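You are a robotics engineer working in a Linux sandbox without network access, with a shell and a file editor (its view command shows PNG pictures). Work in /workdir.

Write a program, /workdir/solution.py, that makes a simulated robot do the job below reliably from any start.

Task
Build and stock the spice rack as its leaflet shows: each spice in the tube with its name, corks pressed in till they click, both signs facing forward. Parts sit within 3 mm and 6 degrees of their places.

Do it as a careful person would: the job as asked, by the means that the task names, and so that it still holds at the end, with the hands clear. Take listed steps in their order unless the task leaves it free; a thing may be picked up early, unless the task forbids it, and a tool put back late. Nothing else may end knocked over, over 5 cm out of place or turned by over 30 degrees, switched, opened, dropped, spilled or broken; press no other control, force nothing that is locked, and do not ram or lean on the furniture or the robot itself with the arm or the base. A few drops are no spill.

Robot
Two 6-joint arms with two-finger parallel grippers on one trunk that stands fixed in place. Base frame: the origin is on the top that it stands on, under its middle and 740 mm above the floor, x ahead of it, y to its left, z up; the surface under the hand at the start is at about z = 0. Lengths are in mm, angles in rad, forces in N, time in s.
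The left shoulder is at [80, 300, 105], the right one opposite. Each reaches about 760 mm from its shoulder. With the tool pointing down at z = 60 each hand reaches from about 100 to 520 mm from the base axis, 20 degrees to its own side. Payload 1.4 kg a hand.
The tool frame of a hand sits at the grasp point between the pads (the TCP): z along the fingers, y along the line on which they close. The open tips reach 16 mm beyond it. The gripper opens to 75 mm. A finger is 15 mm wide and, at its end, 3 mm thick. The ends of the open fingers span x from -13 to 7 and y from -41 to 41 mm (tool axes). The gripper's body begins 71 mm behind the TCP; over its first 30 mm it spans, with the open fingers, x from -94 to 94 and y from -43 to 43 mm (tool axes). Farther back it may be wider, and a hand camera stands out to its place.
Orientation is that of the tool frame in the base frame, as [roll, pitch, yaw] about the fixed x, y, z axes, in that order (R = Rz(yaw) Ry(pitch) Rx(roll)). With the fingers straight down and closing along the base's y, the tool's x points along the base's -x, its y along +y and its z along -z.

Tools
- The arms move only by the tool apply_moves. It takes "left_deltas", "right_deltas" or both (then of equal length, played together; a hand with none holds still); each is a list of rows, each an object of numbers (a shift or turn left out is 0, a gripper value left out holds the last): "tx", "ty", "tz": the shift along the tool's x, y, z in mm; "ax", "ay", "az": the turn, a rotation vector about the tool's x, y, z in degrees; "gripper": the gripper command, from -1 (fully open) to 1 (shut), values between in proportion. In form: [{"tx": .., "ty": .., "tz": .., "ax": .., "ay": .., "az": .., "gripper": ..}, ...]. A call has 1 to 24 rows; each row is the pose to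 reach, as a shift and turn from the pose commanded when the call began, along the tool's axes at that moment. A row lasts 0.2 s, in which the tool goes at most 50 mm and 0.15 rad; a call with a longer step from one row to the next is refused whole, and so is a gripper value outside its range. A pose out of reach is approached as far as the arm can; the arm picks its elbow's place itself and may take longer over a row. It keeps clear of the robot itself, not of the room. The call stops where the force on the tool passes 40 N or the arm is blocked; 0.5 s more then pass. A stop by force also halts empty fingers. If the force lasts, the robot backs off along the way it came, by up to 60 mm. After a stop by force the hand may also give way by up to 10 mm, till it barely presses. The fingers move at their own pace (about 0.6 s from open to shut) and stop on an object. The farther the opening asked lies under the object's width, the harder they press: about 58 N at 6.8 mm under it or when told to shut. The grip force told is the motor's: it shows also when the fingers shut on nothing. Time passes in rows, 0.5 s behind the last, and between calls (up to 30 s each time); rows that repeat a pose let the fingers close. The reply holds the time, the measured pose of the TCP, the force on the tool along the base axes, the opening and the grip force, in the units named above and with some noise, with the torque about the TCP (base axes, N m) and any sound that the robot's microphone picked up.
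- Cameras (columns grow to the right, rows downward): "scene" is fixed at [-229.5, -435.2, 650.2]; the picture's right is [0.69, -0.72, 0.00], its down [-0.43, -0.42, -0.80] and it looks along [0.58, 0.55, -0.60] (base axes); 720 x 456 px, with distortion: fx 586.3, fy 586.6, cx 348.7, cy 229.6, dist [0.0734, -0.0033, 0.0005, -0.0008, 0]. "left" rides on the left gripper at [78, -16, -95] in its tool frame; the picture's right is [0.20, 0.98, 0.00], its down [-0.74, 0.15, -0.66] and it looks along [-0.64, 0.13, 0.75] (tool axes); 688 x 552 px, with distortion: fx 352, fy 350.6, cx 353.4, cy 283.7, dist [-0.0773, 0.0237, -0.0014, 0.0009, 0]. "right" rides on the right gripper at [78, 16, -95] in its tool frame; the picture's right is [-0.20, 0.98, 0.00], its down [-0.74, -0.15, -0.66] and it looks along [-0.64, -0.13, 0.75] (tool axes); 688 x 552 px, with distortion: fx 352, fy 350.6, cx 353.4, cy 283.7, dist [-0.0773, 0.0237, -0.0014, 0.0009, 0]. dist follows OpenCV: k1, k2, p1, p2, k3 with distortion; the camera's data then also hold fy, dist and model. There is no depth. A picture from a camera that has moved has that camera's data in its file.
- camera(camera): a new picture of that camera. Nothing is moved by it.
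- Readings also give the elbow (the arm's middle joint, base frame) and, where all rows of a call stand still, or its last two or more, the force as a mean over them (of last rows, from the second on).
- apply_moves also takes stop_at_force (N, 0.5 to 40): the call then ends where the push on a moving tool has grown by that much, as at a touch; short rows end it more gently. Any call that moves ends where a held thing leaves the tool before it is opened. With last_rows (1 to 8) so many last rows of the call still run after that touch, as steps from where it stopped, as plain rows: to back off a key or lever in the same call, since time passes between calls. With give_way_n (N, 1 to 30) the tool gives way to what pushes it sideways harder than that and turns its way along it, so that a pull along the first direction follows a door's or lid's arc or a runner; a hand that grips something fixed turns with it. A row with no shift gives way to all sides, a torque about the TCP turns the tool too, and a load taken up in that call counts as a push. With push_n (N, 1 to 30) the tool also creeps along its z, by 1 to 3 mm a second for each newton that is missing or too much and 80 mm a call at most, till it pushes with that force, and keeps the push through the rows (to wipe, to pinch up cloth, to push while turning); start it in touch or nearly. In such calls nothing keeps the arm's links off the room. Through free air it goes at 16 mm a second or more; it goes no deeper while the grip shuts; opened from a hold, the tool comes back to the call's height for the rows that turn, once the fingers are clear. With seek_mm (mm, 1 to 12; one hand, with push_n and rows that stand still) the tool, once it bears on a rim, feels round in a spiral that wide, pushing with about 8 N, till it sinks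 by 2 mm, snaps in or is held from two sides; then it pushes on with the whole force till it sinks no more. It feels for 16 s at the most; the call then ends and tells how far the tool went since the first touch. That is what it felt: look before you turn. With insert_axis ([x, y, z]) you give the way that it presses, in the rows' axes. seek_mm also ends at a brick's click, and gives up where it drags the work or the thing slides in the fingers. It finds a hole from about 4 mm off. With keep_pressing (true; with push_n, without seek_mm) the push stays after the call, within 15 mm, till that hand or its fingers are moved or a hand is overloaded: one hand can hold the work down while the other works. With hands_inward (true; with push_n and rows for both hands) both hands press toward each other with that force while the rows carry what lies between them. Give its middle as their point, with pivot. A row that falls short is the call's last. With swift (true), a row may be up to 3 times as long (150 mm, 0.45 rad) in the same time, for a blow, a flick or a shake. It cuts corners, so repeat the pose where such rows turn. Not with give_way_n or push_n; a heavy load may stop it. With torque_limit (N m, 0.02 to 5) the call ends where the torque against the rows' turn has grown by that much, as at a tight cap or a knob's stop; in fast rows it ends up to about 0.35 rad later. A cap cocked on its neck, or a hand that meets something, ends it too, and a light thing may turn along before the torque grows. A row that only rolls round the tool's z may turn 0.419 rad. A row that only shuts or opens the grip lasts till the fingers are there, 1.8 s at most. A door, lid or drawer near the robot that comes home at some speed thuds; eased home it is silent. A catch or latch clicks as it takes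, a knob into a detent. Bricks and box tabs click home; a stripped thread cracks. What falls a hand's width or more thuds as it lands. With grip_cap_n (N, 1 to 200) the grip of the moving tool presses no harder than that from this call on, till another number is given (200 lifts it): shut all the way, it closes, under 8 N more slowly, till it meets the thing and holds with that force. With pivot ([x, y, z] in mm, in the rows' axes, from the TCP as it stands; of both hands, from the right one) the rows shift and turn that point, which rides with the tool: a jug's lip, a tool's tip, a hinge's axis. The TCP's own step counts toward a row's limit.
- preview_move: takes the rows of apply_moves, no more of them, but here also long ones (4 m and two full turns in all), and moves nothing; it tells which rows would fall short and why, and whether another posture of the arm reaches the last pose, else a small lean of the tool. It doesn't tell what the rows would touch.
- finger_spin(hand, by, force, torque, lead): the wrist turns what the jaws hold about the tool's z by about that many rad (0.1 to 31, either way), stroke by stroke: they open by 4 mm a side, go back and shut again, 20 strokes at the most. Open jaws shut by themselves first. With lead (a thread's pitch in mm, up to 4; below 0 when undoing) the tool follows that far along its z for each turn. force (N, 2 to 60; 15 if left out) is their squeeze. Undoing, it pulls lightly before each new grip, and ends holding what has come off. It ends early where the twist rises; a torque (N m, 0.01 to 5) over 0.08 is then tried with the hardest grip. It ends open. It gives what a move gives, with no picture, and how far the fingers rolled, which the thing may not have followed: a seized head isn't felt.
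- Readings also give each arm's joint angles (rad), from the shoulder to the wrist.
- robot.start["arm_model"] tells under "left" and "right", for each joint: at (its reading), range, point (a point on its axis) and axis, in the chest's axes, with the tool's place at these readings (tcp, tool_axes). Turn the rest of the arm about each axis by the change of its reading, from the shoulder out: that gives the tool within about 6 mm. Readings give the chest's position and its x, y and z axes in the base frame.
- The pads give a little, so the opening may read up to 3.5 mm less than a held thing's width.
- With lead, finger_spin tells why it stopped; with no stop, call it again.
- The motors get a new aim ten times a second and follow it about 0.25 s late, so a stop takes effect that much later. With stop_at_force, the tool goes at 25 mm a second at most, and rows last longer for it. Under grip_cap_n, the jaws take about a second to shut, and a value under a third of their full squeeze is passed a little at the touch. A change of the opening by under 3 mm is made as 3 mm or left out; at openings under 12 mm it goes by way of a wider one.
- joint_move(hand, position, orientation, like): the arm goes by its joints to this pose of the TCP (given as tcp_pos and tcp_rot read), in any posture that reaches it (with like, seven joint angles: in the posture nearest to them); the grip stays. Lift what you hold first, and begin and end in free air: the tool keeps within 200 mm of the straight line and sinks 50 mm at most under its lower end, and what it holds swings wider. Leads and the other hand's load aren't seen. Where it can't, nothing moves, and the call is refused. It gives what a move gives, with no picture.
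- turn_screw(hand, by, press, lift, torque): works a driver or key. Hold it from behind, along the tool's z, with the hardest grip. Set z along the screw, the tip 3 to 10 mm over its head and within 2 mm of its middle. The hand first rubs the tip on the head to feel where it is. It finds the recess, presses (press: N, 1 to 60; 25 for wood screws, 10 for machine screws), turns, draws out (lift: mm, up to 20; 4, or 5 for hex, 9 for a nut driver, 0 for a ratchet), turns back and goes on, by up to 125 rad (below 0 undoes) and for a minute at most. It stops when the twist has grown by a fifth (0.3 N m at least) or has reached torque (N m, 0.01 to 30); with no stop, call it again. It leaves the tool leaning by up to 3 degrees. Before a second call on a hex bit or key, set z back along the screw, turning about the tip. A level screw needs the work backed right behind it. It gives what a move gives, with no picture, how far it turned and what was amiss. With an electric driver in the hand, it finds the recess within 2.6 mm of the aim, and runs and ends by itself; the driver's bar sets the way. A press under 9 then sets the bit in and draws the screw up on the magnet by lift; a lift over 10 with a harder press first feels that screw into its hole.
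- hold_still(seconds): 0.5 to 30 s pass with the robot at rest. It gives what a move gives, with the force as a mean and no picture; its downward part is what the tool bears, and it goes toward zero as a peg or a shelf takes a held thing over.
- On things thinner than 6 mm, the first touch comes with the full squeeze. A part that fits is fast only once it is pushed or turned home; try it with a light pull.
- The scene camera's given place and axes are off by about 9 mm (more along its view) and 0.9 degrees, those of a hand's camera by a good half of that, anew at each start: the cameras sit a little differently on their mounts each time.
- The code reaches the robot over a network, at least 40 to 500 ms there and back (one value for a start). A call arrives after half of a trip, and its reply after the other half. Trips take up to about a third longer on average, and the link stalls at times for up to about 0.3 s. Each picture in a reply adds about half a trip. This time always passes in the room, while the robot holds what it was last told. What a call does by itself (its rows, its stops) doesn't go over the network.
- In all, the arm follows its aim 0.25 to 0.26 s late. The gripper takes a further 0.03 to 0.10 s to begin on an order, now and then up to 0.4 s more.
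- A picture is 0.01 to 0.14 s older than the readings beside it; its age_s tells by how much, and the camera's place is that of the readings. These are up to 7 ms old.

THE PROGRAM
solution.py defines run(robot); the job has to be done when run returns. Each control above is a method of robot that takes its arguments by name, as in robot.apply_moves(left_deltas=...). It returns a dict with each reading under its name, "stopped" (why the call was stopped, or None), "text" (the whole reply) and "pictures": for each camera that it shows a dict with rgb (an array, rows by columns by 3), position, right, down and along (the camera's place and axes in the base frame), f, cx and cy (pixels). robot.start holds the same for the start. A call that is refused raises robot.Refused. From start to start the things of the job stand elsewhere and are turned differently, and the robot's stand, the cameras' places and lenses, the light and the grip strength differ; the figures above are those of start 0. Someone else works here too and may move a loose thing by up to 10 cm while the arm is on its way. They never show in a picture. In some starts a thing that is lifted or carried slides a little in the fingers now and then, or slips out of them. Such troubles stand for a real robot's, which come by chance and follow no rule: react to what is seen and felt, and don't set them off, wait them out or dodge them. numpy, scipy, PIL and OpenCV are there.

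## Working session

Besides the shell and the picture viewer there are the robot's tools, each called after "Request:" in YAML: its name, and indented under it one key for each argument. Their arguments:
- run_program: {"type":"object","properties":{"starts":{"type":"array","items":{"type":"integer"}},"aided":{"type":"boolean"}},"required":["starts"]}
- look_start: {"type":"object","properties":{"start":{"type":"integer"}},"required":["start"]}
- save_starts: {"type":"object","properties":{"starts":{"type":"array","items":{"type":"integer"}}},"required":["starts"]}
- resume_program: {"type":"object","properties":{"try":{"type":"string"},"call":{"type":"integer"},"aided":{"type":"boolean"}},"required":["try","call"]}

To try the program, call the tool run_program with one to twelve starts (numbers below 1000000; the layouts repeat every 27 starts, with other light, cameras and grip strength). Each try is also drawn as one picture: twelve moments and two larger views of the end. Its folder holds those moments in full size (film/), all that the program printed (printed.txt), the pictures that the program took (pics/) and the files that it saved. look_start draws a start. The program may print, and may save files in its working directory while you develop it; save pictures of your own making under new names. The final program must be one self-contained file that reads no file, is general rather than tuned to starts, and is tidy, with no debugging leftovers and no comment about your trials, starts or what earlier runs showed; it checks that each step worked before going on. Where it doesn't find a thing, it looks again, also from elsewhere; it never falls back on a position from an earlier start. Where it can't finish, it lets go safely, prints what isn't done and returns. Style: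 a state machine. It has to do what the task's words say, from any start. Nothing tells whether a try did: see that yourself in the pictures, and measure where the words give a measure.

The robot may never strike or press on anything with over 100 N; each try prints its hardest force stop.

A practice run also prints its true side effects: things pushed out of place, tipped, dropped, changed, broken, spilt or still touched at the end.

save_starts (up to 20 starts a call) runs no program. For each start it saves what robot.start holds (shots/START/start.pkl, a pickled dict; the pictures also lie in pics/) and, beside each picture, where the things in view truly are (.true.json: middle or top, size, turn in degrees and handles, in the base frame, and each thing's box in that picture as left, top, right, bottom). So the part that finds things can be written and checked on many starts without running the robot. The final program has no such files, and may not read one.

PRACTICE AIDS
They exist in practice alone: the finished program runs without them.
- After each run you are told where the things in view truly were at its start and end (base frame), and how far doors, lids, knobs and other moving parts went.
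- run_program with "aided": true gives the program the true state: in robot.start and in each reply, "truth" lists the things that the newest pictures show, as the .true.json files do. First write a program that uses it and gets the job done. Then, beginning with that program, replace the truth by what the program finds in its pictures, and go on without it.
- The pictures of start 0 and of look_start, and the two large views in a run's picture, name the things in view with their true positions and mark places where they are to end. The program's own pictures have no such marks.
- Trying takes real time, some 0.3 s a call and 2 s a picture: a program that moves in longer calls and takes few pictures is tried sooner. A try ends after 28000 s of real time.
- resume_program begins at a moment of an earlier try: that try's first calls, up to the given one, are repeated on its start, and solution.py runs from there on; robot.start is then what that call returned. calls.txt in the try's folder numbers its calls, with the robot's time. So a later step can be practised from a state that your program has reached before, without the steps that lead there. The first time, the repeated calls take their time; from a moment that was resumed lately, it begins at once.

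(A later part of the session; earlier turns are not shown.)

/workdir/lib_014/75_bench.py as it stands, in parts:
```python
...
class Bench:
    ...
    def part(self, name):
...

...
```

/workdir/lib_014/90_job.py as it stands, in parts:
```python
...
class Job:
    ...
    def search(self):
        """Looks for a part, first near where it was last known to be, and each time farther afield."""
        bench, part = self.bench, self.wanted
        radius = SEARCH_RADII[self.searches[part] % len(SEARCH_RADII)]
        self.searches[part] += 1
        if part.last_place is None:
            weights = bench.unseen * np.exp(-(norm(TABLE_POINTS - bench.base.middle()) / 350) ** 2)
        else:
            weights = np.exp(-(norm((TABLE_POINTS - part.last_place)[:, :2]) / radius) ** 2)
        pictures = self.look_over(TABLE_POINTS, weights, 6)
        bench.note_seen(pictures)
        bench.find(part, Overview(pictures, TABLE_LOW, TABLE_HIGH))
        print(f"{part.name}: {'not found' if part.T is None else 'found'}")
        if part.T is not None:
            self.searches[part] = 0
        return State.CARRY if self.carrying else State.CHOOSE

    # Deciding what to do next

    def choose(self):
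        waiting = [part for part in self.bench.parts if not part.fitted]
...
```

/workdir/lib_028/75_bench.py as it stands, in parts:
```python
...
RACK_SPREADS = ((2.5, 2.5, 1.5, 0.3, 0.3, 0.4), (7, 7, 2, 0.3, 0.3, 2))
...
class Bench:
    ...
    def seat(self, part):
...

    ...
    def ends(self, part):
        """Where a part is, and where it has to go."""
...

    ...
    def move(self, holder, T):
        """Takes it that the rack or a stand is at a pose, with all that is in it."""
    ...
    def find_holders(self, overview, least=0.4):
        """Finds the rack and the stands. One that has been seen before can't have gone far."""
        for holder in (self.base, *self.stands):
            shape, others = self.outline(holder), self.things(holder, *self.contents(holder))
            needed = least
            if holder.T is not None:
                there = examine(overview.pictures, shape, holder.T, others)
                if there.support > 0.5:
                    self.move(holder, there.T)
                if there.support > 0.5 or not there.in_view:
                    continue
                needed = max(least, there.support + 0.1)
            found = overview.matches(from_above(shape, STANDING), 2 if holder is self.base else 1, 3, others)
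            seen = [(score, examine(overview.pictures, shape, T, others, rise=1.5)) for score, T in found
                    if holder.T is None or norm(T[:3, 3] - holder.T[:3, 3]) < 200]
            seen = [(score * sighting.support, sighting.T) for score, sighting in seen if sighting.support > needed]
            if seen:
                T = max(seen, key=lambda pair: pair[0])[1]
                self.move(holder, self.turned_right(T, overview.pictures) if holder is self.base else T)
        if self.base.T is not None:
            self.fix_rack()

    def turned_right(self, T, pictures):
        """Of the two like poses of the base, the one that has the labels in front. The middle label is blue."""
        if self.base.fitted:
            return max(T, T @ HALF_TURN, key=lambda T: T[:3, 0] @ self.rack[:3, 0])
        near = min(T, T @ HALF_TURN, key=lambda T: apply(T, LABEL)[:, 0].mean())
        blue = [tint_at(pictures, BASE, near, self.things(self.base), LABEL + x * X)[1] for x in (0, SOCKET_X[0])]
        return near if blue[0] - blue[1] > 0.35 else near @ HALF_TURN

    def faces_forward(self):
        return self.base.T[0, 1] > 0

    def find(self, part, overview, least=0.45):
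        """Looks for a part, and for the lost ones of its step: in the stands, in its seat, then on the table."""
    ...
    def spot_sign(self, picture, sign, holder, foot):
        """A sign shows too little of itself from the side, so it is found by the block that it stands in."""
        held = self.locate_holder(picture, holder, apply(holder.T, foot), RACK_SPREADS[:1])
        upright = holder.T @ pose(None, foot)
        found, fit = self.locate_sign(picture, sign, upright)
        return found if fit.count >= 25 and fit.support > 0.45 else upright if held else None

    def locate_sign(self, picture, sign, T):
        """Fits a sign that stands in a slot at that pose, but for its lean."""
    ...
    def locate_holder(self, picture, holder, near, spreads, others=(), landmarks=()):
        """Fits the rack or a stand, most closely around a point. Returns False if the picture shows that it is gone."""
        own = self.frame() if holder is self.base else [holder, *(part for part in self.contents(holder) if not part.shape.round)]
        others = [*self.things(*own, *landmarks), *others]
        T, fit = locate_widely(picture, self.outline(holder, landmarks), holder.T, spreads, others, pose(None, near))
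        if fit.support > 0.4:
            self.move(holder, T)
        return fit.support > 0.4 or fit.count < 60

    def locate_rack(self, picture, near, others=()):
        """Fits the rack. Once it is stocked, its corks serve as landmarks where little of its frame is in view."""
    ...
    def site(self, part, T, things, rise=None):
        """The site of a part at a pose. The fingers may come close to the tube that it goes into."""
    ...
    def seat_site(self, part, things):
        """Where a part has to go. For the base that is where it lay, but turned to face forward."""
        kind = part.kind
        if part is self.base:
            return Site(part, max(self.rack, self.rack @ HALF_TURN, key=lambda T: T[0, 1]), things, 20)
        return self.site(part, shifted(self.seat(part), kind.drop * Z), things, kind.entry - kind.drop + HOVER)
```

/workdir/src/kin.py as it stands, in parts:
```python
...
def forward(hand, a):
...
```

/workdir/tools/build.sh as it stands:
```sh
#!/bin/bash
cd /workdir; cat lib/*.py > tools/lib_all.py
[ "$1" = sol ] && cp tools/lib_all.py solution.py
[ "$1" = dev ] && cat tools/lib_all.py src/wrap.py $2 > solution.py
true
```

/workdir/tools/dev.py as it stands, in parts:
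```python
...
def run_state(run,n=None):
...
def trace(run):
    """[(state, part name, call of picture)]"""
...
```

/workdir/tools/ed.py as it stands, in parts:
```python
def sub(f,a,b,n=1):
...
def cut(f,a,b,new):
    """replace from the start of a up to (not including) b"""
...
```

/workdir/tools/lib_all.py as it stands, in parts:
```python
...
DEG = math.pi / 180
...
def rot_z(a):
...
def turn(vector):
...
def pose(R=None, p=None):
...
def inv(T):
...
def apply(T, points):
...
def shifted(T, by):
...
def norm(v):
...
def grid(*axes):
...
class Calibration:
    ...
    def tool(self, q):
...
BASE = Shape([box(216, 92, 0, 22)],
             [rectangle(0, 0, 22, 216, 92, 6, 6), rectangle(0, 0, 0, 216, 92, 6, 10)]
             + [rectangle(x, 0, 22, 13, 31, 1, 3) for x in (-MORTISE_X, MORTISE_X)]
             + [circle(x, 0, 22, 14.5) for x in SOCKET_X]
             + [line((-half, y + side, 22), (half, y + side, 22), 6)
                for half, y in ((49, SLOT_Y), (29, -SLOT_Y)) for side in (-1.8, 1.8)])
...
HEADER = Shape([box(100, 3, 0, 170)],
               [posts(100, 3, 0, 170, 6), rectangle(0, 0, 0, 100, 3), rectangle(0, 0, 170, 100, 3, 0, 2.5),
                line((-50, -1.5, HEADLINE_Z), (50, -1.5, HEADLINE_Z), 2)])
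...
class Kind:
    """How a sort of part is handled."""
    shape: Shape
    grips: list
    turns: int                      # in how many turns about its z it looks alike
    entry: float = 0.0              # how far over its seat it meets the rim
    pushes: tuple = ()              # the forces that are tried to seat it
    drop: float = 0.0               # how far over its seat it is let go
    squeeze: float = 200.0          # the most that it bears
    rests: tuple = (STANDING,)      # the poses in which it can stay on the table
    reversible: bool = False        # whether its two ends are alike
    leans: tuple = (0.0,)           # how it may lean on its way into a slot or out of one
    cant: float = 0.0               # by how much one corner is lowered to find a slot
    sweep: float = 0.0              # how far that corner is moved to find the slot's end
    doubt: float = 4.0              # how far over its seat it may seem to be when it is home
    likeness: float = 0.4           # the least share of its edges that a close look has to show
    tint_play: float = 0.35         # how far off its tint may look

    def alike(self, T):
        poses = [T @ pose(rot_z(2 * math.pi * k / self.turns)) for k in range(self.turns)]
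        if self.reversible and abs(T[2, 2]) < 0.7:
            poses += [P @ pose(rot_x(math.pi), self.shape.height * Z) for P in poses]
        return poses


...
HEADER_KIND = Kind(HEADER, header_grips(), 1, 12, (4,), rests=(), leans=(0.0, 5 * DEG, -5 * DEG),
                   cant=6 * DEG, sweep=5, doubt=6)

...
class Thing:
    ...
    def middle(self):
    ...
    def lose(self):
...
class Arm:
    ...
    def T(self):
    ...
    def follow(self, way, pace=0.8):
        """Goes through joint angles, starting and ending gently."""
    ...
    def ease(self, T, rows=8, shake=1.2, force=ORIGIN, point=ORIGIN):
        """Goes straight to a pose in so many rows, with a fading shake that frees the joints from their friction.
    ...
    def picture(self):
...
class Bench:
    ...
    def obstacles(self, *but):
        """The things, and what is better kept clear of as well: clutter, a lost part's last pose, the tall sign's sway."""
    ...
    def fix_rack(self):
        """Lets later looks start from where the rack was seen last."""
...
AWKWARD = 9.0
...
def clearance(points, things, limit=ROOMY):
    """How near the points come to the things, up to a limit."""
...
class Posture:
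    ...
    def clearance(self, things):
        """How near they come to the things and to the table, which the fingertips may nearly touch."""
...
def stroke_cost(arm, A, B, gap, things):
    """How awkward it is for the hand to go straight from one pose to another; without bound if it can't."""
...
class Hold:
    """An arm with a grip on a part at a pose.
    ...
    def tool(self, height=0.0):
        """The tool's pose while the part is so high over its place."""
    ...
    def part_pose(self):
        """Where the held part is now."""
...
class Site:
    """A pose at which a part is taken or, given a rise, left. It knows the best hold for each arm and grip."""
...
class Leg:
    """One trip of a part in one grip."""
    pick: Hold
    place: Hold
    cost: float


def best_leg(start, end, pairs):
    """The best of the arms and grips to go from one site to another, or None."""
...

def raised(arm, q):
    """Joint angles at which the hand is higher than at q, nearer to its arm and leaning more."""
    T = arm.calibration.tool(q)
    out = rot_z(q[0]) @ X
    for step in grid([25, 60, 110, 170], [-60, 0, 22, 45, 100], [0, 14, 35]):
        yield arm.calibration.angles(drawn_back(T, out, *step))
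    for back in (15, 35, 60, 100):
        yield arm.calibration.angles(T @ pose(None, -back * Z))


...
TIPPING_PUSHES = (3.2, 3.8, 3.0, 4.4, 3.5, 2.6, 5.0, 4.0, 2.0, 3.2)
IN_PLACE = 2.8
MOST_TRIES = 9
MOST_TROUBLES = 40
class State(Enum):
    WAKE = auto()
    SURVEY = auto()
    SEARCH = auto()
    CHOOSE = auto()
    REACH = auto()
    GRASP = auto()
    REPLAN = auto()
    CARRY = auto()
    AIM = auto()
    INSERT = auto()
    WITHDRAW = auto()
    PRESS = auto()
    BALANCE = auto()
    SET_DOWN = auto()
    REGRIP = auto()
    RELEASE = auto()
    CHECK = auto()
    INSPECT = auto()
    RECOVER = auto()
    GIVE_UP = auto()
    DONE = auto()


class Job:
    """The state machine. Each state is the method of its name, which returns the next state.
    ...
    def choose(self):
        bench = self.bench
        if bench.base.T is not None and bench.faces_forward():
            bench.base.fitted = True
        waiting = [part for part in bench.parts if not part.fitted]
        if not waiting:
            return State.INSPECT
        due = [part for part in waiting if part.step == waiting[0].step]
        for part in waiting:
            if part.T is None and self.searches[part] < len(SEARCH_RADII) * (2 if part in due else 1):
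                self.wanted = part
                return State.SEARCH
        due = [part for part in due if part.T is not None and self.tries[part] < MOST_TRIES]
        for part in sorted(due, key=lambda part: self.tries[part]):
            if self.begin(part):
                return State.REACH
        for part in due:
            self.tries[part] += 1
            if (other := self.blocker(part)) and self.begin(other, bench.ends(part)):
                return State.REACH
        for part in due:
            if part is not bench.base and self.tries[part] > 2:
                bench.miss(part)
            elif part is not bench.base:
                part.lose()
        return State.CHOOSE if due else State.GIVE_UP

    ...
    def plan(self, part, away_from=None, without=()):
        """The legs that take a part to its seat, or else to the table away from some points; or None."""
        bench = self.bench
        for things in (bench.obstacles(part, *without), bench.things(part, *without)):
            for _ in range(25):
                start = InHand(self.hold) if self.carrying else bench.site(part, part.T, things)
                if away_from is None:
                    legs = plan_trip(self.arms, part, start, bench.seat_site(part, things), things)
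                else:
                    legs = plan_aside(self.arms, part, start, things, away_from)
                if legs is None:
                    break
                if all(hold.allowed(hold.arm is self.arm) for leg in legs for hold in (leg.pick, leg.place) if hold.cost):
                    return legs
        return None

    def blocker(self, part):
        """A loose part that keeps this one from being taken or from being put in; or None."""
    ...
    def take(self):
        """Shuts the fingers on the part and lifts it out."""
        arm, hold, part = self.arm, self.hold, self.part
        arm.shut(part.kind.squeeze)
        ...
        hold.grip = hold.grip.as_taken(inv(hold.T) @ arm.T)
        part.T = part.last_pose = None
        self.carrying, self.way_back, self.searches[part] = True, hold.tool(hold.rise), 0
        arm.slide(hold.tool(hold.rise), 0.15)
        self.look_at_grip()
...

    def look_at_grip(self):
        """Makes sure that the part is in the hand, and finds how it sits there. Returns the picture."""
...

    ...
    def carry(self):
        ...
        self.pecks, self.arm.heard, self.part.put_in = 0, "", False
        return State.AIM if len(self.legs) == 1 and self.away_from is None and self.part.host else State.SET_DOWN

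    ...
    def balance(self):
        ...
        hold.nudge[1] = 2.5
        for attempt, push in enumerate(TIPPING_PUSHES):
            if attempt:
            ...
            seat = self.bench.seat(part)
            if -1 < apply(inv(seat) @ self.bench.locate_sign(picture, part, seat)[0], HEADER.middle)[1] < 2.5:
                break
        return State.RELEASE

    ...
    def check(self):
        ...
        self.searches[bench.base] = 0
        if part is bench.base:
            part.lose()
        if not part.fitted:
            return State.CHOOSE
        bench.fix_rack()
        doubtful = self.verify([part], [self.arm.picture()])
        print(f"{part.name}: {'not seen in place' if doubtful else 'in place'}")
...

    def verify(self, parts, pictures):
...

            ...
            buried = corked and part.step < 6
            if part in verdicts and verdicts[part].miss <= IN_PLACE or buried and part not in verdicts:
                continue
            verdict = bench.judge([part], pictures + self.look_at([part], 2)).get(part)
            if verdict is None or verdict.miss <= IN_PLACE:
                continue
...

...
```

```bash
cd /workdir; grep -n -A22 "^def run_state" tools/dev.py | cut -c1-220; cat tools/plans.py | cut -c1-220; cat > /tmp/a.py <<'EOF'
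from dev import *
arms,B=run_state('030_start127',72)
B.fix_rack()
base=B.base
things=B.obstacles(base)
for t in things: print(t.name, t.middle())
for c in grid(range(-20,31,10),range(-30,31,15)):
    cloud=np.vstack([apply(shifted(base.T,np.r_[c,0])@pose(rot_z(a*DEG)),BASE.cloud) for a in range(0,180,6)])
    cl={t.name:clearance(cloud,[t],60) for t in things}
    print(c,' '.join('%s %.0f'%kv for kv in sorted(cl.items(),key=lambda kv:kv[1])[:3]))
EOF
tools/py /tmp/a.py
```

```text
168:def run_state(run,n=None):
169-    fs=sorted(glob.glob(f'/workdir/runs/{run}/pd/*.state'),key=lambda f:int(f.split('/')[-1][:-6]))
170-    f=fs[0] if n is None else [f for f in fs if int(f.split('/')[-1][:-6])<=n][-1]
171-    A,T,S=pickle.load(open(f,'rb'));arms=[Arm(FakeRobot(0),h) for h in SIDE];B=Bench()
172-    for a,(c,q,aim,bias) in zip(arms,A): a.calibration.__dict__.update(c);a.q,a.aim,a.bias=q,aim,bias
173-    for t,(x,f,l) in zip(B.parts+B.stands,T): t.T,t.fitted,t.last_place=x,f,l
174-    B.scenery+=[Thing('leaflet',Shape([Solid(c,h,False)]),x) for c,h,x in S]
175-    return arms,B
176-def run_pic(run,n,arms):
177-    d=pickle.load(open(f'/workdir/runs/{run}/pd/%03d.pkl'%n,'rb'));h,gap=pickle.load(open(f'/workdir/runs/{run}/pd/%03d.gap'%n,'rb'))
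178-    ns=sorted(int(f.split('/')[-1][:-4]) for f in glob.glob(f'/workdir/runs/{run}/pd/*.pkl'))
179-    fs=sorted((f for f in glob.glob(f'/workdir/runs/{run}/pics/*.png') if '/000_' not in f),key=lambda f:int(f.split('/')[-1].split('_')[0]))
180-    d['rgb']=np.array(Image.open(fs[ns.index(n)]).convert('RGB'));assert h in fs[ns.index(n)].split('/')[-1]
181-    p=Picture(d,[a for a in arms if a.hand==h][0].calibration,gap);p.truth=d['truth'] or [];return p
182-def trace(run):
183-    """[(state, part name, call of picture)]"""
184-    out=[];st=None
185-    for l in open(f'/workdir/runs/{run}/trace.txt'):
186-        w=l.split()
187-        if l[0].isupper() and len(w)>3 and w[1][0]=='#': st=(w[0],' '.join(itertools.takewhile(lambda x:x.isalpha(),w[4:])))
188-        elif w[:1]==['pic']: out.append((*st,int(w[1])))
189-    return out
190-def run_survey(run):
from dev import *
def tl(h): return '%s%d'%(h.arm.hand[0],round(math.degrees(math.acos(-h.tool()[2,2]))))
for s in map(int,sys.argv[1:]):
    arms,P,B,tr=layout2(s);o='';t0=time.time();base=B.base
    if base.T[1,0]>0: base.T=base.T@pose(rot_z(math.pi))
    for p in B.parts[1:]:
        goal=shifted(base.T@p.seat,p.kind.drop*Z)
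        if p.T is None: p.T=base.T@p.seat;continue
        for oth in (B.obstacles(p),B.things(p)):
            t1=time.time()
            a=Site(p,p.T,oth);b=Site(p,goal,[t for t in oth if t is not p.host or t.kind is not TUBE_KIND],p.kind.entry-p.kind.drop+HOVER)
            legs=plan_trip(arms,p,a,b,oth)
            if not legs: o+=' %s:NONE(%d,%d;%d,%d)'%(p.name[:5],*p.T[:2,3],*(sum(h.cost<1e9 for h in x.holds.values()) for x in (a,b)));continue
            elif len(legs)>1 or legs[0].cost>(8 if p.step==7 else 6): o+=' %s:'%p.name[:5]+'+'.join('%s(%.1f,%.1f)'%(tl(l.pick),l.pick.cost,l.place.cost) for l in legs)+'[%.0fs]'%(time.time()-t1)
            break
        p.T=base.T@p.seat
    print(s,'%.0fs'%(time.time()-t0),o,flush=True)
left upright [326.96 -95.75  42.1 ]
right upright [ 321.16 -151.49   42.81]
top rail [256.64  75.12   7.21]
red tube [352.48 353.2   52.46]
blue tube [118.82 130.66  53.51]
green tube [179.97  66.77  54.25]
cinnamon [428.13 249.12  44.24]
vanilla [338.15 249.08  46.38]
lemongrass [247.77 248.95  46.57]
cork of the red tube [152.92 -69.25  13.72]
cork of the blue tube [ 18.08 -95.76  13.47]
cork of the green tube [118.39  54.28  13.87]
price sign [ 257.24 -117.11   24.43]
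header sign [ 398.36 -131.16   91.04]
card stand [ 328.95 -124.44   21.5 ]
filling stand [337.81 279.77   8.5 ]
arm foot [ 60. 300.  75.]
arm foot [  60. -300.   75.]
post [-12.   0. 200.]
leaflet [578.71 168.49 139.8 ]
header sign [ 398.36 -131.16  113.04]
[-20. -30.] top rail -2 card stand 2 leaflet 5
[-20. -15.] top rail -2 leaflet 5 card stand 17
[-20.   0.] top rail -2 leaflet 5 filling stand 24
[-20.  15.] top rail -2 leaflet 5 filling stand 9
[-20.  30.] filling stand -6 top rail -2 leaflet 5
[-10. -30.] leaflet -2 top rail -2 card stand 3
[-10. -15.] leaflet -2 top rail -2 card stand 18
[-10.   0.] leaflet -2 top rail -2 filling stand 24
[-10.  15.] leaflet -2 top rail -2 filling stand 9
[-10.  30.] filling stand -6 top rail -2 leaflet -2
[  0. -30.] leaflet -6 top rail -2 card stand 4
[  0. -15.] leaflet -6 top rail -2 card stand 19
[0. 0.] leaflet -6 top rail -2 filling stand 24
[ 0. 15.] leaflet -6 top rail -2 filling stand 9
[ 0. 30.] filling stand -6 leaflet -6 top rail -2
[ 10. -30.] leaflet -6 top rail -2 card stand 5
[ 10. -15.] leaflet -6 top rail -1 card stand 20
[10.  0.] leaflet -6 top rail -0 filling stand 24
[10. 15.] leaflet -6 top rail 1 filling stand 9
[10. 30.] leaflet -6 filling stand -6 top rail 2
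[ 20. -30.] leaflet -6 card stand 6 top rail 8
[ 20. -15.] leaflet -6 top rail 9 card stand 21
[20.  0.] leaflet -6 top rail 10 filling stand 24
[20. 15.] leaflet -6 filling stand 9 top rail 11
[20. 30.] leaflet -6 filling stand -6 top rail 12
[ 30. -30.] leaflet -6 card stand 7 top rail 18
[ 30. -15.] leaflet -6 top rail 19 card stand 22
[30.  0.] leaflet -6 top rail 20 filling stand 24
[30. 15.] leaflet -6 filling stand 9 top rail 21
[30. 30.] leaflet -6 filling stand -6 cinnamon 14
```

```bash
cd /workdir; for s in 149 138; do awk '/plan header sign/{on=1} on' runs/030_start$s/trace.txt | grep -v -E "follow lag|judge:(left|right|top|red|blue|green|cinn|van|lem|cork|price)|lean jud" | cut -c1-130 | head -$([ $s = 149 ] && echo 95 || echo 0); done; grep -h "plan header" runs/030_start*/trace.txt | cut -c1-90
```

```text
   plan header sign l9(4.1,4.2) cpu111
REACH #489 t1515 r1151 header sign [452.1  66.2   2.8]
   pic 492
    locate_holder sup 0.82 n 132 [-1.5 -2.1  1.1  0.  -0.2 -0.3] w2.5
   lean spo 1.2
    spot_sign    sup 0.63 n  64 [ 0.1  0.   0.1 -0.1  0.1 -0. ] w1
GRASP #492 t1526 r1156 header sign
   pic 497
    locate_holder sup 0.73 n 242 [ 1.   1.2  0.1 -0.2  0.  -0.1] w2.5
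   lean spo 1.3
    spot_sign    sup 0.55 n 129 [ 1.  -0.1  0.4 -0.1 -0.4  0. ] w1
   gap 2.3
   pic 502
    look_at_grip sup 0.82 n 137 [ 8.3 -0.4  0.5 -0.4  0.3 -0. ] w5
CARRY #502 t1552 r1170 header sign
REPLAN #502 t1552 r1170 header sign
   plan header sign l9(0.0,1.7)|l0(1.5,3.7) cpu116
CARRY #503 t1552 r1182 header sign
SET_DOWN #505 t1566 r1188 header sign
   pic 506
    look_at_grip sup 0.82 n 127 [-9.1  0.1 -1.6  0.  -0.5  0. ] w5
REPLAN #506 t1566 r1189 header sign
   plan header sign l10(0.0,4.2) cpu116
CARRY #506 t1566 r1189 header sign
AIM #508 t1577 r1195 header sign 0
   pic 509
    look_at_grip sup 0.82 n 128 [ 0.2 -0.2 -0.1  0.1  0.2  0.1] w2.5
    locate_holder sup 0.65 n 151 [-0.3  0.6 -1.   0.   0.2  0.1] w2.5
   pic 513
    look_at_grip sup 0.79 n 128 [ 0.  -0.1 -0.   0.   0.   0. ] w2.5
    locate_holder sup 0.71 n 144 [ 0.1  0.1 -0.5 -0.1  0.1  0.1] w2.5
   sink 11.0 False [-1.5  3.7 17.7  5.8 -0.5  0.2] [-5.  -0.6]
   sink 6.0 True [-0.2 -1.7  5.8  0.3  0.  -0.1] [ 2.4 -0.6]
   sink -2 True [ 0.  -2.1  1.4  0.1 -0.4 -0.1] [ 2.4 -0.6]
   pic 523
    look_at_grip sup 0.81 n  96 [ 0.1 -0.  -0.5 -0.1 -0.   0. ] w5
    locate_holder sup 0.65 n 136 [-0.6  0.  -1.   0.   0.2  0.1] w2.5
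    gauge_sign   sup 0.45 n  94 [ 0.   0.  -0.   0.   0.   0.1] w1.5
    gauge_sign   sup 0.45 n  96 [ 0.   0.   0.   0.  -0.   0.1] w1.5
    gauge_sign   sup 0.45 n  96 [ 0.1  0.1 -0.2 -0.1  0.   0.1] w1.5
    gauge_sign   sup 0.80 n  96 [-0.1 -0.2  0.8  0.1 -0.1 -0. ] w1.5
    gauge_sign   sup 0.81 n  97 [-0.  -0.   0.2 -0.   0.  -0. ] w1.5
    gauge_sign   sup 0.46 n 103 [ 0. -0. -0. -0.  0.  0.] w1.5
    gauge_sign   sup 0.60 n 102 [ 0.  -0.1  0.1  0.  -0.   0.1] w1.5
    gauge_sign   sup 0.62 n 102 [ 0.1  0.2 -0.3 -0.1  0.1  0. ] w1.5
    gauge_sign   sup 0.57 n 128 [ 0.   0.1 -0.2  0.  -0.  -0.1] w1.5
    gauge_sign   sup 0.59 n 128 [ 0.   0.1 -0.1  0.1 -0.  -0.1] w1.5
   pressed [ 0.4 -2.1  3.2  0.  -0.4  0.1]
BALANCE #523 t1643 r1243 header sign
   pic 529
    locate_holder sup 0.64 n 140 [ 0.2 -0.5 -0.3  0.   0.  -0. ] w2.5
   lean bal -6.8
    balance      sup 0.42 n  89 [ 0.3  0.  -0.  -0.1  0.2 -0.3] w1
   gap 2.3
   pic 537
    locate_holder sup 0.67 n 140 [ 0.3 -0.2 -0.1  0.   0.   0. ] w2.5
   lean bal -4.1
    balance      sup 0.45 n  92 [-0.6  0.1  0.1  0.  -0.1 -0.2] w1
   gap 2.3
   pic 545
    locate_holder sup 0.59 n 136 [-0.6  0.3 -0.8  0.   0.2  0.2] w2.5
   lean bal 3.6
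    balance      sup 0.74 n  89 [ 1.5 -0.   0.2 -0.3 -0.2 -0.2] w1
   gap 2.3
   pic 553
    locate_holder sup 0.63 n 147 [-0.7  0.  -0.3  0.1  0.2  0.2] w2.5
   lean bal 3.2
    balance      sup 0.54 n  89 [ 1.2 -0.2  0.2  0.2 -0.3 -0.2] w1
   gap 2.3
   pic 561
    locate_holder sup 0.66 n 146 [-0.4 -0.7 -0.1  0.1  0.1  0.2] w2.5
   lean bal 2.8
    balance      sup 0.78 n  86 [ 0.9 -0.1  0.3  0.  -0.3 -0.2] w1
   gap 2.3
   pic 569
    locate_holder sup 0.62 n 153 [-0.6 -0.7 -0.3 -0.   0.1  0.2] w2.5
   lean bal 3.2
    balance      sup 0.81 n  86 [ 1.  -0.2  0.3  0.2 -0.2 -0.2] w1
   gap 2.3
   pic 577
    locate_holder sup 0.68 n 158 [ 0.1 -0.1  0.   0.   0.   0. ] w2.5
   lean bal -3.2
    balance      sup 0.81 n  88 [ 0.7 -0.1  0.2 -0.4 -0.4 -0.3] w1
   gap 2.3
   pic 585
    locate_holder sup 0.66 n 161 [-0.  -0.2 -0.1 -0.   0.  -0. ] w2.5
   lean bal -2.5
    balance      sup 0.82 n  88 [ 0.3 -0.1  0.3  0.  -0.3 -0.3] w1
   gap 2.3
   pic 593
    locate_holder sup 0.63 n 150 [-0.6 -0.6 -0.3  0.1  0.1  0.2] w2.5
   lean bal 1.7
    balance      sup 0.64 n  85 [ 0.2 -0.  -0.   0.3  0.2 -0.2] w1
   gap 2.3
   pic 601
   plan header sign r49(2.1,1.4) cpu124
   plan header sign NONE cpu139
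   plan header sign NONE cpu149
   plan header sign NONE cpu159
   plan header sign NONE cpu170
   plan header sign l29(1.8,3.8) cpu124
   plan header sign l50(1.5,1.6) cpu104
   plan header sign l59(2.5,1.0) cpu111
   plan header sign r49(4.3,0.9) cpu108
   plan header sign r9(4.4,1.1)|r30(1.0,5.7) cpu125
   plan header sign l39(0.9,1.9) cpu108
   plan header sign l40(4.4,2.0)|l0(2.1,6.3) cpu164
   plan header sign l40(3.8,4.2) cpu181
   plan header sign l41(0.0,3.4) cpu182
   plan header sign l37(0.0,3.6) cpu184
   plan header sign l40(3.7,4.0) cpu195
   plan header sign l40(0.0,2.5) cpu195
   plan header sign l39(0.0,4.1) cpu198
   plan header sign l9(3.5,1.9)|l29(1.4,2.5) cpu137
   plan header sign l49(2.0,1.6) cpu152
   plan header sign l49(1.9,1.6) cpu166
   plan header sign l49(1.0,1.5) cpu120
   plan header sign l9(4.1,4.2) cpu111
   plan header sign l9(0.0,1.7)|l0(1.5,3.7) cpu116
   plan header sign l10(0.0,4.2) cpu116
   plan header sign l0(4.6,3.6) cpu132
```

```bash
cd /workdir; awk '/plan price sign/{on=1} /plan header sign/{exit} on' runs/030_start135/trace.txt | grep -v -E "follow lag|judge:(left|right|top|red|blue|green|cinn|van|lem|cork|price)|lean jud" | cut -c1-130 | head -64; grep -B12 -A8 "TROUBLE" runs/030_start136/trace.txt | cut -c1-170
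```

```text
   plan price sign r49(3.4,3.5) cpu101
REACH #449 t1319 r1084 price sign [ 276.5 -152.3    5.6]
   pic 453
    locate_holder sup 0.55 n 281 [ 3.7  7.9  1.6 -0.1  0.2  0.8] w2.5
   lean spo -6.6
    spot_sign    sup 0.63 n  60 [ 0.4 -0.  -0.4  0.   0.1 -0. ] w1
  TROUBLE the price sign has been moved
RECOVER #453 t1330 r1089 price sign
   plan price sign r49(3.7,3.5) cpu102
REACH #456 t1330 r1089 price sign [ 280.2 -144.8    6.8]
   pic 459
    locate_holder sup 0.50 n 298 [ 3.2 -0.6  0.8 -0.   0.2  0.2] w2.5
   lean spo -6.7
    spot_sign    sup 0.50 n  69 [ 0.  0.  0. -0.  0. -0.] w1
GRASP #459 t1332 r1091 price sign
  TROUBLE something is in the right arm's way
RECOVER #464 t1352 r1099 price sign
   short preview_move 467 fall short: row 6 (row 6: the arm would meet the other arm; short by 96.0 mm and 0.122 rad; no clear pos
   plan price sign l49(4.0,3.5) cpu103
REACH #467 t1355 r1101 price sign [ 283.4 -145.4    7.6]
   pic 472
    locate_holder sup 0.46 n 299 [ 8.4  5.9 -0.2 -0.1  1.   0.5] w2.5
   lean spo -6.8
    spot_sign    sup 0.51 n  69 [ 0.7  0.   0.4 -0.  -0.   0. ] w1
  TROUBLE the price sign has been moved
RECOVER #472 t1367 r1106 price sign
   plan price sign l49(3.7,3.5) cpu103
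REACH #472 t1367 r1106 price sign [ 292.1 -140.2    7.9]
   pic 475
    locate_holder sup 0.54 n 291 [ 1.4 -0.2  0.9 -0.   0.3  0.5] w2.5
   lean spo -6.6
    spot_sign    sup 0.52 n  60 [-0.2 -0.  -0.3 -0.  -0.1  0. ] w1
GRASP #475 t1370 r1108 price sign
   pic 480
    locate_holder sup 0.51 n 209 [ 4.8  2.   1.2 -0.1  0.3  0.1] w2.5
   lean spo -0.1
    spot_sign    sup 0.75 n  60 [-0.8  0.   0.3 -0.  -0.  -0. ] w1
   gap 0.0
  TROUBLE the fingers missed the price sign
RECOVER #483 t1396 r1121 price sign
SEARCH #485 t1400 r1122 price sign
   sightings price sign 63@320,-164,5(-30,-94)
   plan price sign r50(3.0,3.5) cpu111
REACH #501 t1431 r1144 price sign [ 320.3 -164.8    5.1]
   pic 504
    locate_holder sup 0.68 n 291 [ 0.2  2.   1.9  0.   0.3 -0.3] w2.5
   lean spo 1.5
    spot_sign    sup 0.76 n  69 [-0.8 -0.1  0.   0.  -0.1 -0. ] w1
GRASP #504 t1438 r1146 price sign
   pic 508
    locate_holder sup 0.87 n 257 [ 0.4  0.3 -0.1  0.2  0.1 -0.9] w2.5
   lean spo -0.0
    spot_sign    sup 0.97 n  60 [-0.   0.  -0.2 -0.  -0.2  0. ] w1
   gap 59.8
   pic 513
    look_at_grip sup 0.96 n  70 [ 0.6  0.3 -1.2  0.1  0.2 -0.2] w2.5
CARRY #513 t1457 r1155 price sign
AIM #514 t1468 r1182 price sign 0
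   pic 515
    look_at_grip sup 0.88 n  69 [ 0.3  0.  -0.7 -0.1  0.1  0. ] w2.5
    locate_holder sup 0.72 n 344 [3.7 3.5 1.4 0.2 0.4 0.1] w2.5
   pic 519
    look_at_grip sup 0.90 n  70 [ 0.2  0.3 -0.5  0.   0.1 -0.1] w2.5
    locate_holder sup 0.72 n 343 [3.3 3.8 1.8 0.2 0.3 0.2] w2.5
RELEASE #401 t1189 r961 cork of the blue tube
CHECK #403 t1192 r963 cork of the blue tube
   pic 404
    locate_holder sup 0.78 n 293 [ 0.8  1.  -0.2 -0.  -0.   0.1] w2.5
    judge:cork of the blue tube sup 0.86 n 156 [ 0.2 -0.3  0.1 -0.5 -0.1  0. ] w1
   plan cork of the green tube l14(0.8,0.3) cpu96
REACH #407 t1192 r966 cork of the green tube [ 149.  -172.6    1. ]
   pic 410
    spot         sup 0.75 n 155 [-0.3 -1.1  1.1 -0.   0.2  0. ] w2.5
GRASP #410 t1200 r969 cork of the green tube
   follow lag [ 0.1 -0.8  1.5 -0.8  0.2  0.2]
   short apply_moves 412 arm can: row 6 (row 6: the arm would meet the robot's body; short by 4.0 mm and 0.0 rad)
  TROUBLE the left arm didn't get through: it fell short
RECOVER #412 t1204 r970 cork of the green tube
   REFUSED joint_move it found no way there; nothing moved
   short preview_move 416 l short: row 6 (row 6: the arm would meet the robot's body; short by 4.0 mm and 0.017 rad; no clear posture reaches the last pos
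   plan cork of the green tube l21(0.6,0.3) cpu100
REACH #419 t1207 r976 cork of the green tube [ 148.7 -173.7    2.1]
   pic 423
    spot         sup 0.79 n 157 [ 0.4 -0.7 -0.2 -0.1  0.2  0. ] w2.5
GRASP #423 t1218 r979 cork of the green tube
```

```bash
cd /workdir; cat > tools/lh.py <<'EOF'
import glob,re,sys,collections
import numpy as np
R=collections.defaultdict(list)
for f in sorted(sum((glob.glob(f'runs/{a}_start*/trace.txt') for a in sys.argv[1:]),[])):
    st=None
    for l in open(f):
        w=l.split()
        if l[0].isupper() and len(w)>3 and w[1][0]=='#': st=(w[0],re.sub(r'[^a-z ]','',' '.join(w[4:])).strip().split(' of')[0].split()[-1] if len(w)>4 else '')
        if w[:1]==['pic']: pic=w[1]
        m=re.match(r'    (locate_holder|spot)\s+sup (\S+) n\s+(\d+) \[(.*)\] w',l)
        if m:
            x=np.array(m[4].split(),float)
            key=m[1] if m[1]=='spot' else ('stand' if st[0] in('REACH','GRASP') else 'rack '+st[0])
            R[key].append((float(m[2]),int(m[3]),np.hypot(*x[:2]),f[5:-10],pic,st))
for k,v in R.items():
    s=np.array([a[0] for a in v]);d=np.array([a[2] for a in v])
    print(k,len(v),'sup pct',np.percentile(s,[1,5,25,50]).round(2),'shift pct',np.percentile(d,[50,90,99]).round(1))
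    odd=[a for a in v if (a[0]<.56 and (k!='spot' or a[0]<.5) and a[1]>=60) or a[2]>7]
    print('   ','; '.join('%s:%s %s %.2f n%d d%.0f'%(a[3].replace('_start',':'),a[4],a[5][1][:5],a[0],a[1],a[2]) for a in odd[:45]))
EOF
python tools/lh.py 026 028 030
```

```text
spot 906 sup pct [0.27 0.59 0.7  0.76] shift pct [1.  2.3 6.2]
    026:83:360 cork 0.30 n143 d5; 026:83:440 cork 0.33 n143 d5; 026:83:444 cork 0.07 n140 d1; 026:85:476 cork 0.19 n135 d4; 026:85:504 cork 0.67 n128 d42; 026:85:644 cork 0.23 n142 d2; 026:85:695 cork 0.43 n157 d17; 026:85:698 cork 0.38 n154 d8; 026:86:407 cork 0.16 n153 d6; 026:86:452 cork 0.19 n133 d1; 026:86:474 cork 0.28 n149 d2; 026:86:492 cork 0.27 n145 d1; 026:86:512 cork 0.36 n142 d2; 026:86:531 cork 0.32 n149 d4; 026:87:364 cork 0.16 n155 d8; 026:97:490 cork 0.26 n140 d2; 026:97:508 cork 0.31 n154 d10; 026:97:530 cork 0.42 n132 d4; 028:84:419 cork 0.25 n156 d5; 028:98:416 tube 0.74 n180 d26; 030:127:109 base 0.51 n296 d15; 030:135:104 uprig 0.67 n99 d9; 030:141:131 rail 0.32 n220 d47; 030:148:453 cork 0.12 n156 d3
rack AIM 1549 sup pct [0.53 0.63 0.7  0.75] shift pct [0.9 2.3 4.6]
    026:90:529 sign 0.78 n43 d10; 026:90:539 sign 0.73 n44 d10; 026:90:543 sign 0.78 n36 d11; 026:91:316 tube 0.53 n249 d3; 028:102:547 sign 0.54 n309 d1; 028:117:556 sign 0.52 n215 d3; 028:117:566 sign 0.55 n234 d3; 028:98:104 uprig 0.89 n195 d8; 028:98:113 uprig 0.84 n188 d8; 028:98:313 tube 0.67 n18 d7; 028:98:822 sign 0.55 n347 d1
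rack CHECK 513 sup pct [0.6  0.65 0.71 0.74] shift pct [0.9 1.7 2.9]
    026:85:430 lemon 0.44 n226 d3
stand 155 sup pct [0.51 0.62 0.72 0.77] shift pct [1.6 3.4 6.8]
    030:135:453 sign 0.55 n281 d9; 030:135:459 sign 0.50 n298 d3; 030:135:472 sign 0.46 n299 d10; 030:135:475 sign 0.54 n291 d1; 030:135:480 sign 0.51 n209 d5
rack BALANCE 101 sup pct [0.51 0.58 0.64 0.68] shift pct [1.1 2.9 3.4]
    028:117:573 sign 0.55 n230 d3; 028:117:582 sign 0.51 n220 d3; 028:117:591 sign 0.54 n231 d3; 028:117:600 sign 0.50 n237 d2
rack INSPECT 132 sup pct [0.52 0.58 0.64 0.67] shift pct [1.7 3.  3.9]
    026:83:681 sign 0.52 n269 d3; 026:83:681 sign 0.55 n468 d3; 026:83:681 sign 0.53 n469 d2; 026:91:632 sign 0.54 n402 d1; 028:94:668 sign 0.51 n224 d2; 030:125:602 sign 0.55 n301 d1
```

```bash
cd /workdir; rm -rf lib_030; cp -r lib lib_030; cat > /tmp/e1.py <<'EOF'
from ed import *
# header tolerance
sub('60','''    doubt: float = 4.0              # how far over its seat it may seem to be when it is home
''','''    doubt: float = 4.0              # how far over its seat it may seem to be when it is home
    play: float = 2.8               # how far off its seat it may look once it has been let go
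''')
sub('60','cant=6 * DEG, sweep=5, doubt=6)','cant=6 * DEG, sweep=5, doubt=6, play=4.5)')
sub('90','IN_PLACE = 2.8\n','')
sub('90','verdicts[part].miss <= IN_PLACE','verdicts[part].miss <= part.kind.play')
sub('90','verdict.miss <= IN_PLACE','verdict.miss <= part.kind.play')
sub('90','for attempt, push in enumerate(TIPPING_PUSHES):','for attempt, push in enumerate(2 * TIPPING_PUSHES):')
sub('90','''            if -1 < apply(inv(seat) @ self.bench.locate_sign(picture, part, seat)[0], HEADER.middle)[1] < 2.5:
''','''            backward = apply(inv(seat) @ self.bench.locate_sign(picture, part, seat)[0], HEADER.middle)[1]
            if -1 < backward < np.interp(attempt, (3, 15), (2.5, 3.3)):
''')
# holders
sub('75','''        held = self.locate_holder(picture, holder, apply(holder.T, foot), RACK_SPREADS[:1])
        upright = holder.T @ pose(None, foot)
        found, fit = self.locate_sign(picture, sign, upright)
        return found if fit.count >= 25 and fit.support > 0.45 else upright if held else None
''','''        if not self.locate_holder(picture, holder, apply(holder.T, foot), RACK_SPREADS[:1]):
            return None
        upright = holder.T @ pose(None, foot)
        found, fit = self.locate_sign(picture, sign, upright)
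        return found if fit.count >= 25 and fit.support > 0.45 else upright
''')
sub('75','''        """Fits the rack or a stand, most closely around a point. Returns False if the picture shows that it is gone."""
''','''        """Fits the rack or a stand, most closely around a point. Returns False if the picture shows that it is gone.

        The farther a fit lies from where the thing was, the better it has to be.
        """
''')
sub('75','''        if fit.support > 0.4:
            self.move(holder, T)
        return fit.support > 0.4 or fit.count < 60
''','''        shift = norm((apply(T @ inv(holder.T), near) - near)[:2])
        there = fit.support > np.interp(shift, (3, 7), (0.4 if holder is self.base else 0.58, 0.6))
        if there:
            self.move(holder, T)
        return there or fit.count < 60
''')
sub('75','if there.support > 0.5 or not there.in_view:','if there.support > 0.65 or not there.in_view:')
sub('75','        if self.base.fitted:\n            return max(T','        if self.base.fitted or self.base.handled:\n            return max(T')
sub('75','''    def faces_forward(self):
        return self.base.T[0, 1] > 0

''','')
cut('75','''        """Where a part has to go. For the base''','''        return self.site(part, shifted(self.seat''','''        """Where a part has to go."""
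        kind = part.kind
''')
# turning
sub('80','''    """One trip of a part in one grip."""
    pick: Hold
    place: Hold
    cost: float
''','''    """One trip of a part in one grip. A part that is only slid along the table goes through the poses of a way."""
    pick: Hold
    place: Hold
    cost: float
    way: list = None
''')
sub('80','''def raised(arm, q):''','''def turning_ways(T, things):
    """The free ways, as lists of poses, on which the base can slide a little and then turn till it faces forward."""
    needed = (-math.pi / 2 - math.atan2(T[1, 0], T[0, 0])) % (2 * math.pi)
    angles = [angle for angle in (needed, needed - 2 * math.pi) if abs(angle) < 200 * DEG]
    for shift, angle in itertools.product(sorted(grid(range(-90, 91, 10), range(-60, 61, 15), [0]), key=norm), angles):
        way = [shifted(T, shift / 2)] + [shifted(T, shift) @ pose(rot_z(a)) for a in np.linspace(0, angle, 25)]
        if all(clearance(apply(P, BASE.cloud), things) > 8 for P in way):
            yield [T, *way]


def plan_turn(arms, base, start, things):
    """The one leg that turns the base to face forward, or about half way there, as a list; or None."""
    legs = []
    for whole, share in itertools.product(itertools.islice(turning_ways(base.T, things), 4), (1, 0.62, 0.5)):
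        way = whole[:round(share * len(whole))]
        pairs = [(arm, grip) for arm, grip in itertools.product(arms, base.kind.grips)
                 if all(stroke_cost(arm, A @ grip.tool, B @ grip.tool, grip.width, things) < AWKWARD
                        for A, B in zip(way, way[1:]))]
        if leg := best_leg(start, Site(base, way[-1], things, 20), pairs):
            legs.append([replace(leg, cost=leg.cost + 12 * (1 - share), way=way)])
    return min(legs, key=trip_cost, default=None)


def raised(arm, q):''')
sub('90','''    GRASP = auto()
''','''    GRASP = auto()
    TURN = auto()
''')
sub('90','''        if bench.base.T is not None and bench.faces_forward():
''','''        if bench.base.T is not None and bench.base.T[0, 1] > (0.9 if self.tries[bench.base] < 6 else 0):
''')
sub('90','''                if away_from is None:
                    legs = plan_trip''','''                if part is bench.base:
                    legs = plan_turn(self.arms, part, start, things)
                elif away_from is None:
                    legs = plan_trip''')
sub('90','''        """Shuts the fingers on the part and lifts it out."""''','''        """Shuts the fingers on the part and, unless it is the base, lifts it out."""''')
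sub('90','''        part.T = part.last_pose = None
        self.carrying, self.way_back, self.searches[part] = True, hold.tool(hold.rise), 0
''','''        self.searches[part] = 0
        if self.legs[0].way:
            return State.TURN
        part.T = part.last_pose = None
        self.carrying, self.way_back = True, hold.tool(hold.rise)
''')
sub('90','''    def look_at_grip(self):''','''    def turn(self):
        """Slides the base round on the table, bearing down on it a little. It gives too little hold to be carried."""
        arm, hold, leg = self.arm, self.hold, self.legs[0]
        try:
            arm.follow([arm.angles(shifted(T, (hold.T[2, 3] - 1.5) * Z) @ hold.grip.tool) for T in leg.way[1:]], 0.25)
            arm.ease(arm.T, 8, 0.3)
        finally:
            self.part.T, hold.back = hold.part_pose(), leg.place.back
            hold.T, self.way_back = self.part.T, shifted(arm.T, hold.back)
            self.bench.fix_rack()
        return State.RELEASE

    def look_at_grip(self):''')
sub('90','''        return State.AIM if len(self.legs) == 1 and self.away_from is None and self.part.host else State.SET_DOWN''','''        return State.AIM if len(self.legs) == 1 and self.away_from is None else State.SET_DOWN''')
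sub('90','''        if part is bench.base:
            part.lose()
        if not part.fitted:
            return State.CHOOSE
        bench.fix_rack()
        doubtful''','''        if part is bench.base and not bench.locate_rack(self.arm.picture(), part.middle()):
            part.lose()
            return State.CHOOSE
        bench.fix_rack()
        if not part.fitted:
            return State.CHOOSE
        doubtful''')
EOF
PYTHONPATH=tools python /tmp/e1.py; cat tools/ed.py; tail -8 lib/75_bench.py; cat > /tmp/a.py <<'EOF'
from dev import *
arms,B=run_state('030_start127',72)
B.fix_rack()
J=Job.__new__(Job);J.arms=arms;J.arm=arms[0];J.bench=B;J.carrying=False;J.tries=Counter()
Hold.allowed=lambda *a:True
def show(legs):
    if not legs: print('NONE');return
    for l in legs:
        print(l.pick.arm.hand,'cost %.1f'%l.cost,l.pick.T[:3,3],l.place.T[:3,3],'yaw',round(math.degrees(math.atan2(l.place.T[1,0],l.place.T[0,0]))),np.degrees(l.pick.arm.angles(l.pick.tool())),np.degrees(l.pick.arm.angles(l.place.tool())))
t=time.time();show(J.plan(B.base));print(time.time()-t)
o=J.blocker(B.base);print(o.name,time.time()-t)
legs=J.plan(o,B.ends(B.base));show(legs);print(time.time()-t)
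o.T=legs[-1].place.T
for k in range(3):
    legs=J.plan(B.base);show(legs);print(time.time()-t)
    B.base.T=legs[0].place.T;B.fix_rack()
    if B.base.T[0,1]>.9: break
for p in B.parts[1:]:
    legs=J.plan(p);print(p.name,[round(l.cost,1) for l in legs]);p.T=B.seat(p);p.fitted=True
EOF
tools/py /tmp/a.py
```

```text
def sub(f,a,b,n=1):
    f=f if '/' in f else __import__('glob').glob(f'/workdir/lib/{f}*.py')[0]
    s=open(f).read(); assert s.count(a)>=1,(f,a); open(f,'w').write(s.replace(a,b,n))
def cut(f,a,b,new):
    """replace from the start of a up to (not including) b"""
    f=f if '/' in f else __import__('glob').glob(f'/workdir/lib/{f}*.py')[0]
    s=open(f).read(); i=s.index(a); j=s.index(b,i+1) if b else len(s); open(f,'w').write(s[:i]+new+s[j:])
        if self.over_seat(part, T[:3, 3]) and part.host.shape is TUBE:
            things = [thing for thing in things if thing is not part.host]
        return Site(part, T, things, rise)

    def seat_site(self, part, things):
        """Where a part has to go."""
        kind = part.kind
        return self.site(part, shifted(self.seat(part), kind.drop * Z), things, kind.entry - kind.drop + HOVER)
NONE
0.7641794681549072
top rail 4.208995580673218
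left cost 4.7 [256.64  75.12   1.21] [308. 516.   0.] yaw 24 [-58.24  25.9   98.1   60.21  -4.96  26.56] [37.39 34.8  84.39 65.65 -3.28 11.93]
5.783288240432739
left cost 5.3 [387.67  82.3    0.  ] [357.67  67.3    0.  ] yaw -18 [-28.94  33.45  82.49  62.04  -1.52 -23.15] [-42.99  32.98  83.25  61.75  -1.55  63.45]
9.30899167060852
left cost 1.1 [357.67  67.3    0.  ] [357.67  82.3    0.  ] yaw -90 [ -34.31   17.04  106.86   54.17   -1.5  -107.88] [-30.58  26.61  93.17  58.24  -1.51 -32.25]
17.15553045272827
left upright [np.float64(1.2)]
right upright [np.float64(1.2)]
top rail [np.float64(1.6)]
red tube [np.float64(3.1)]
blue tube [np.float64(3.4)]
green tube [np.float64(3.1)]
cinnamon [np.float64(0.2)]
vanilla [np.float64(0.2)]
lemongrass [np.float64(0.5)]
cork of the red tube [np.float64(0.5)]
cork of the blue tube [np.float64(3.4)]
cork of the green tube [np.float64(0.8)]
price sign [np.float64(7.1)]
header sign [np.float64(3.2)]
```

```bash
cd /workdir; tools/build.sh dev; python -c "import ast;ast.parse(open('solution.py').read())"
```

```text
(no output)
```

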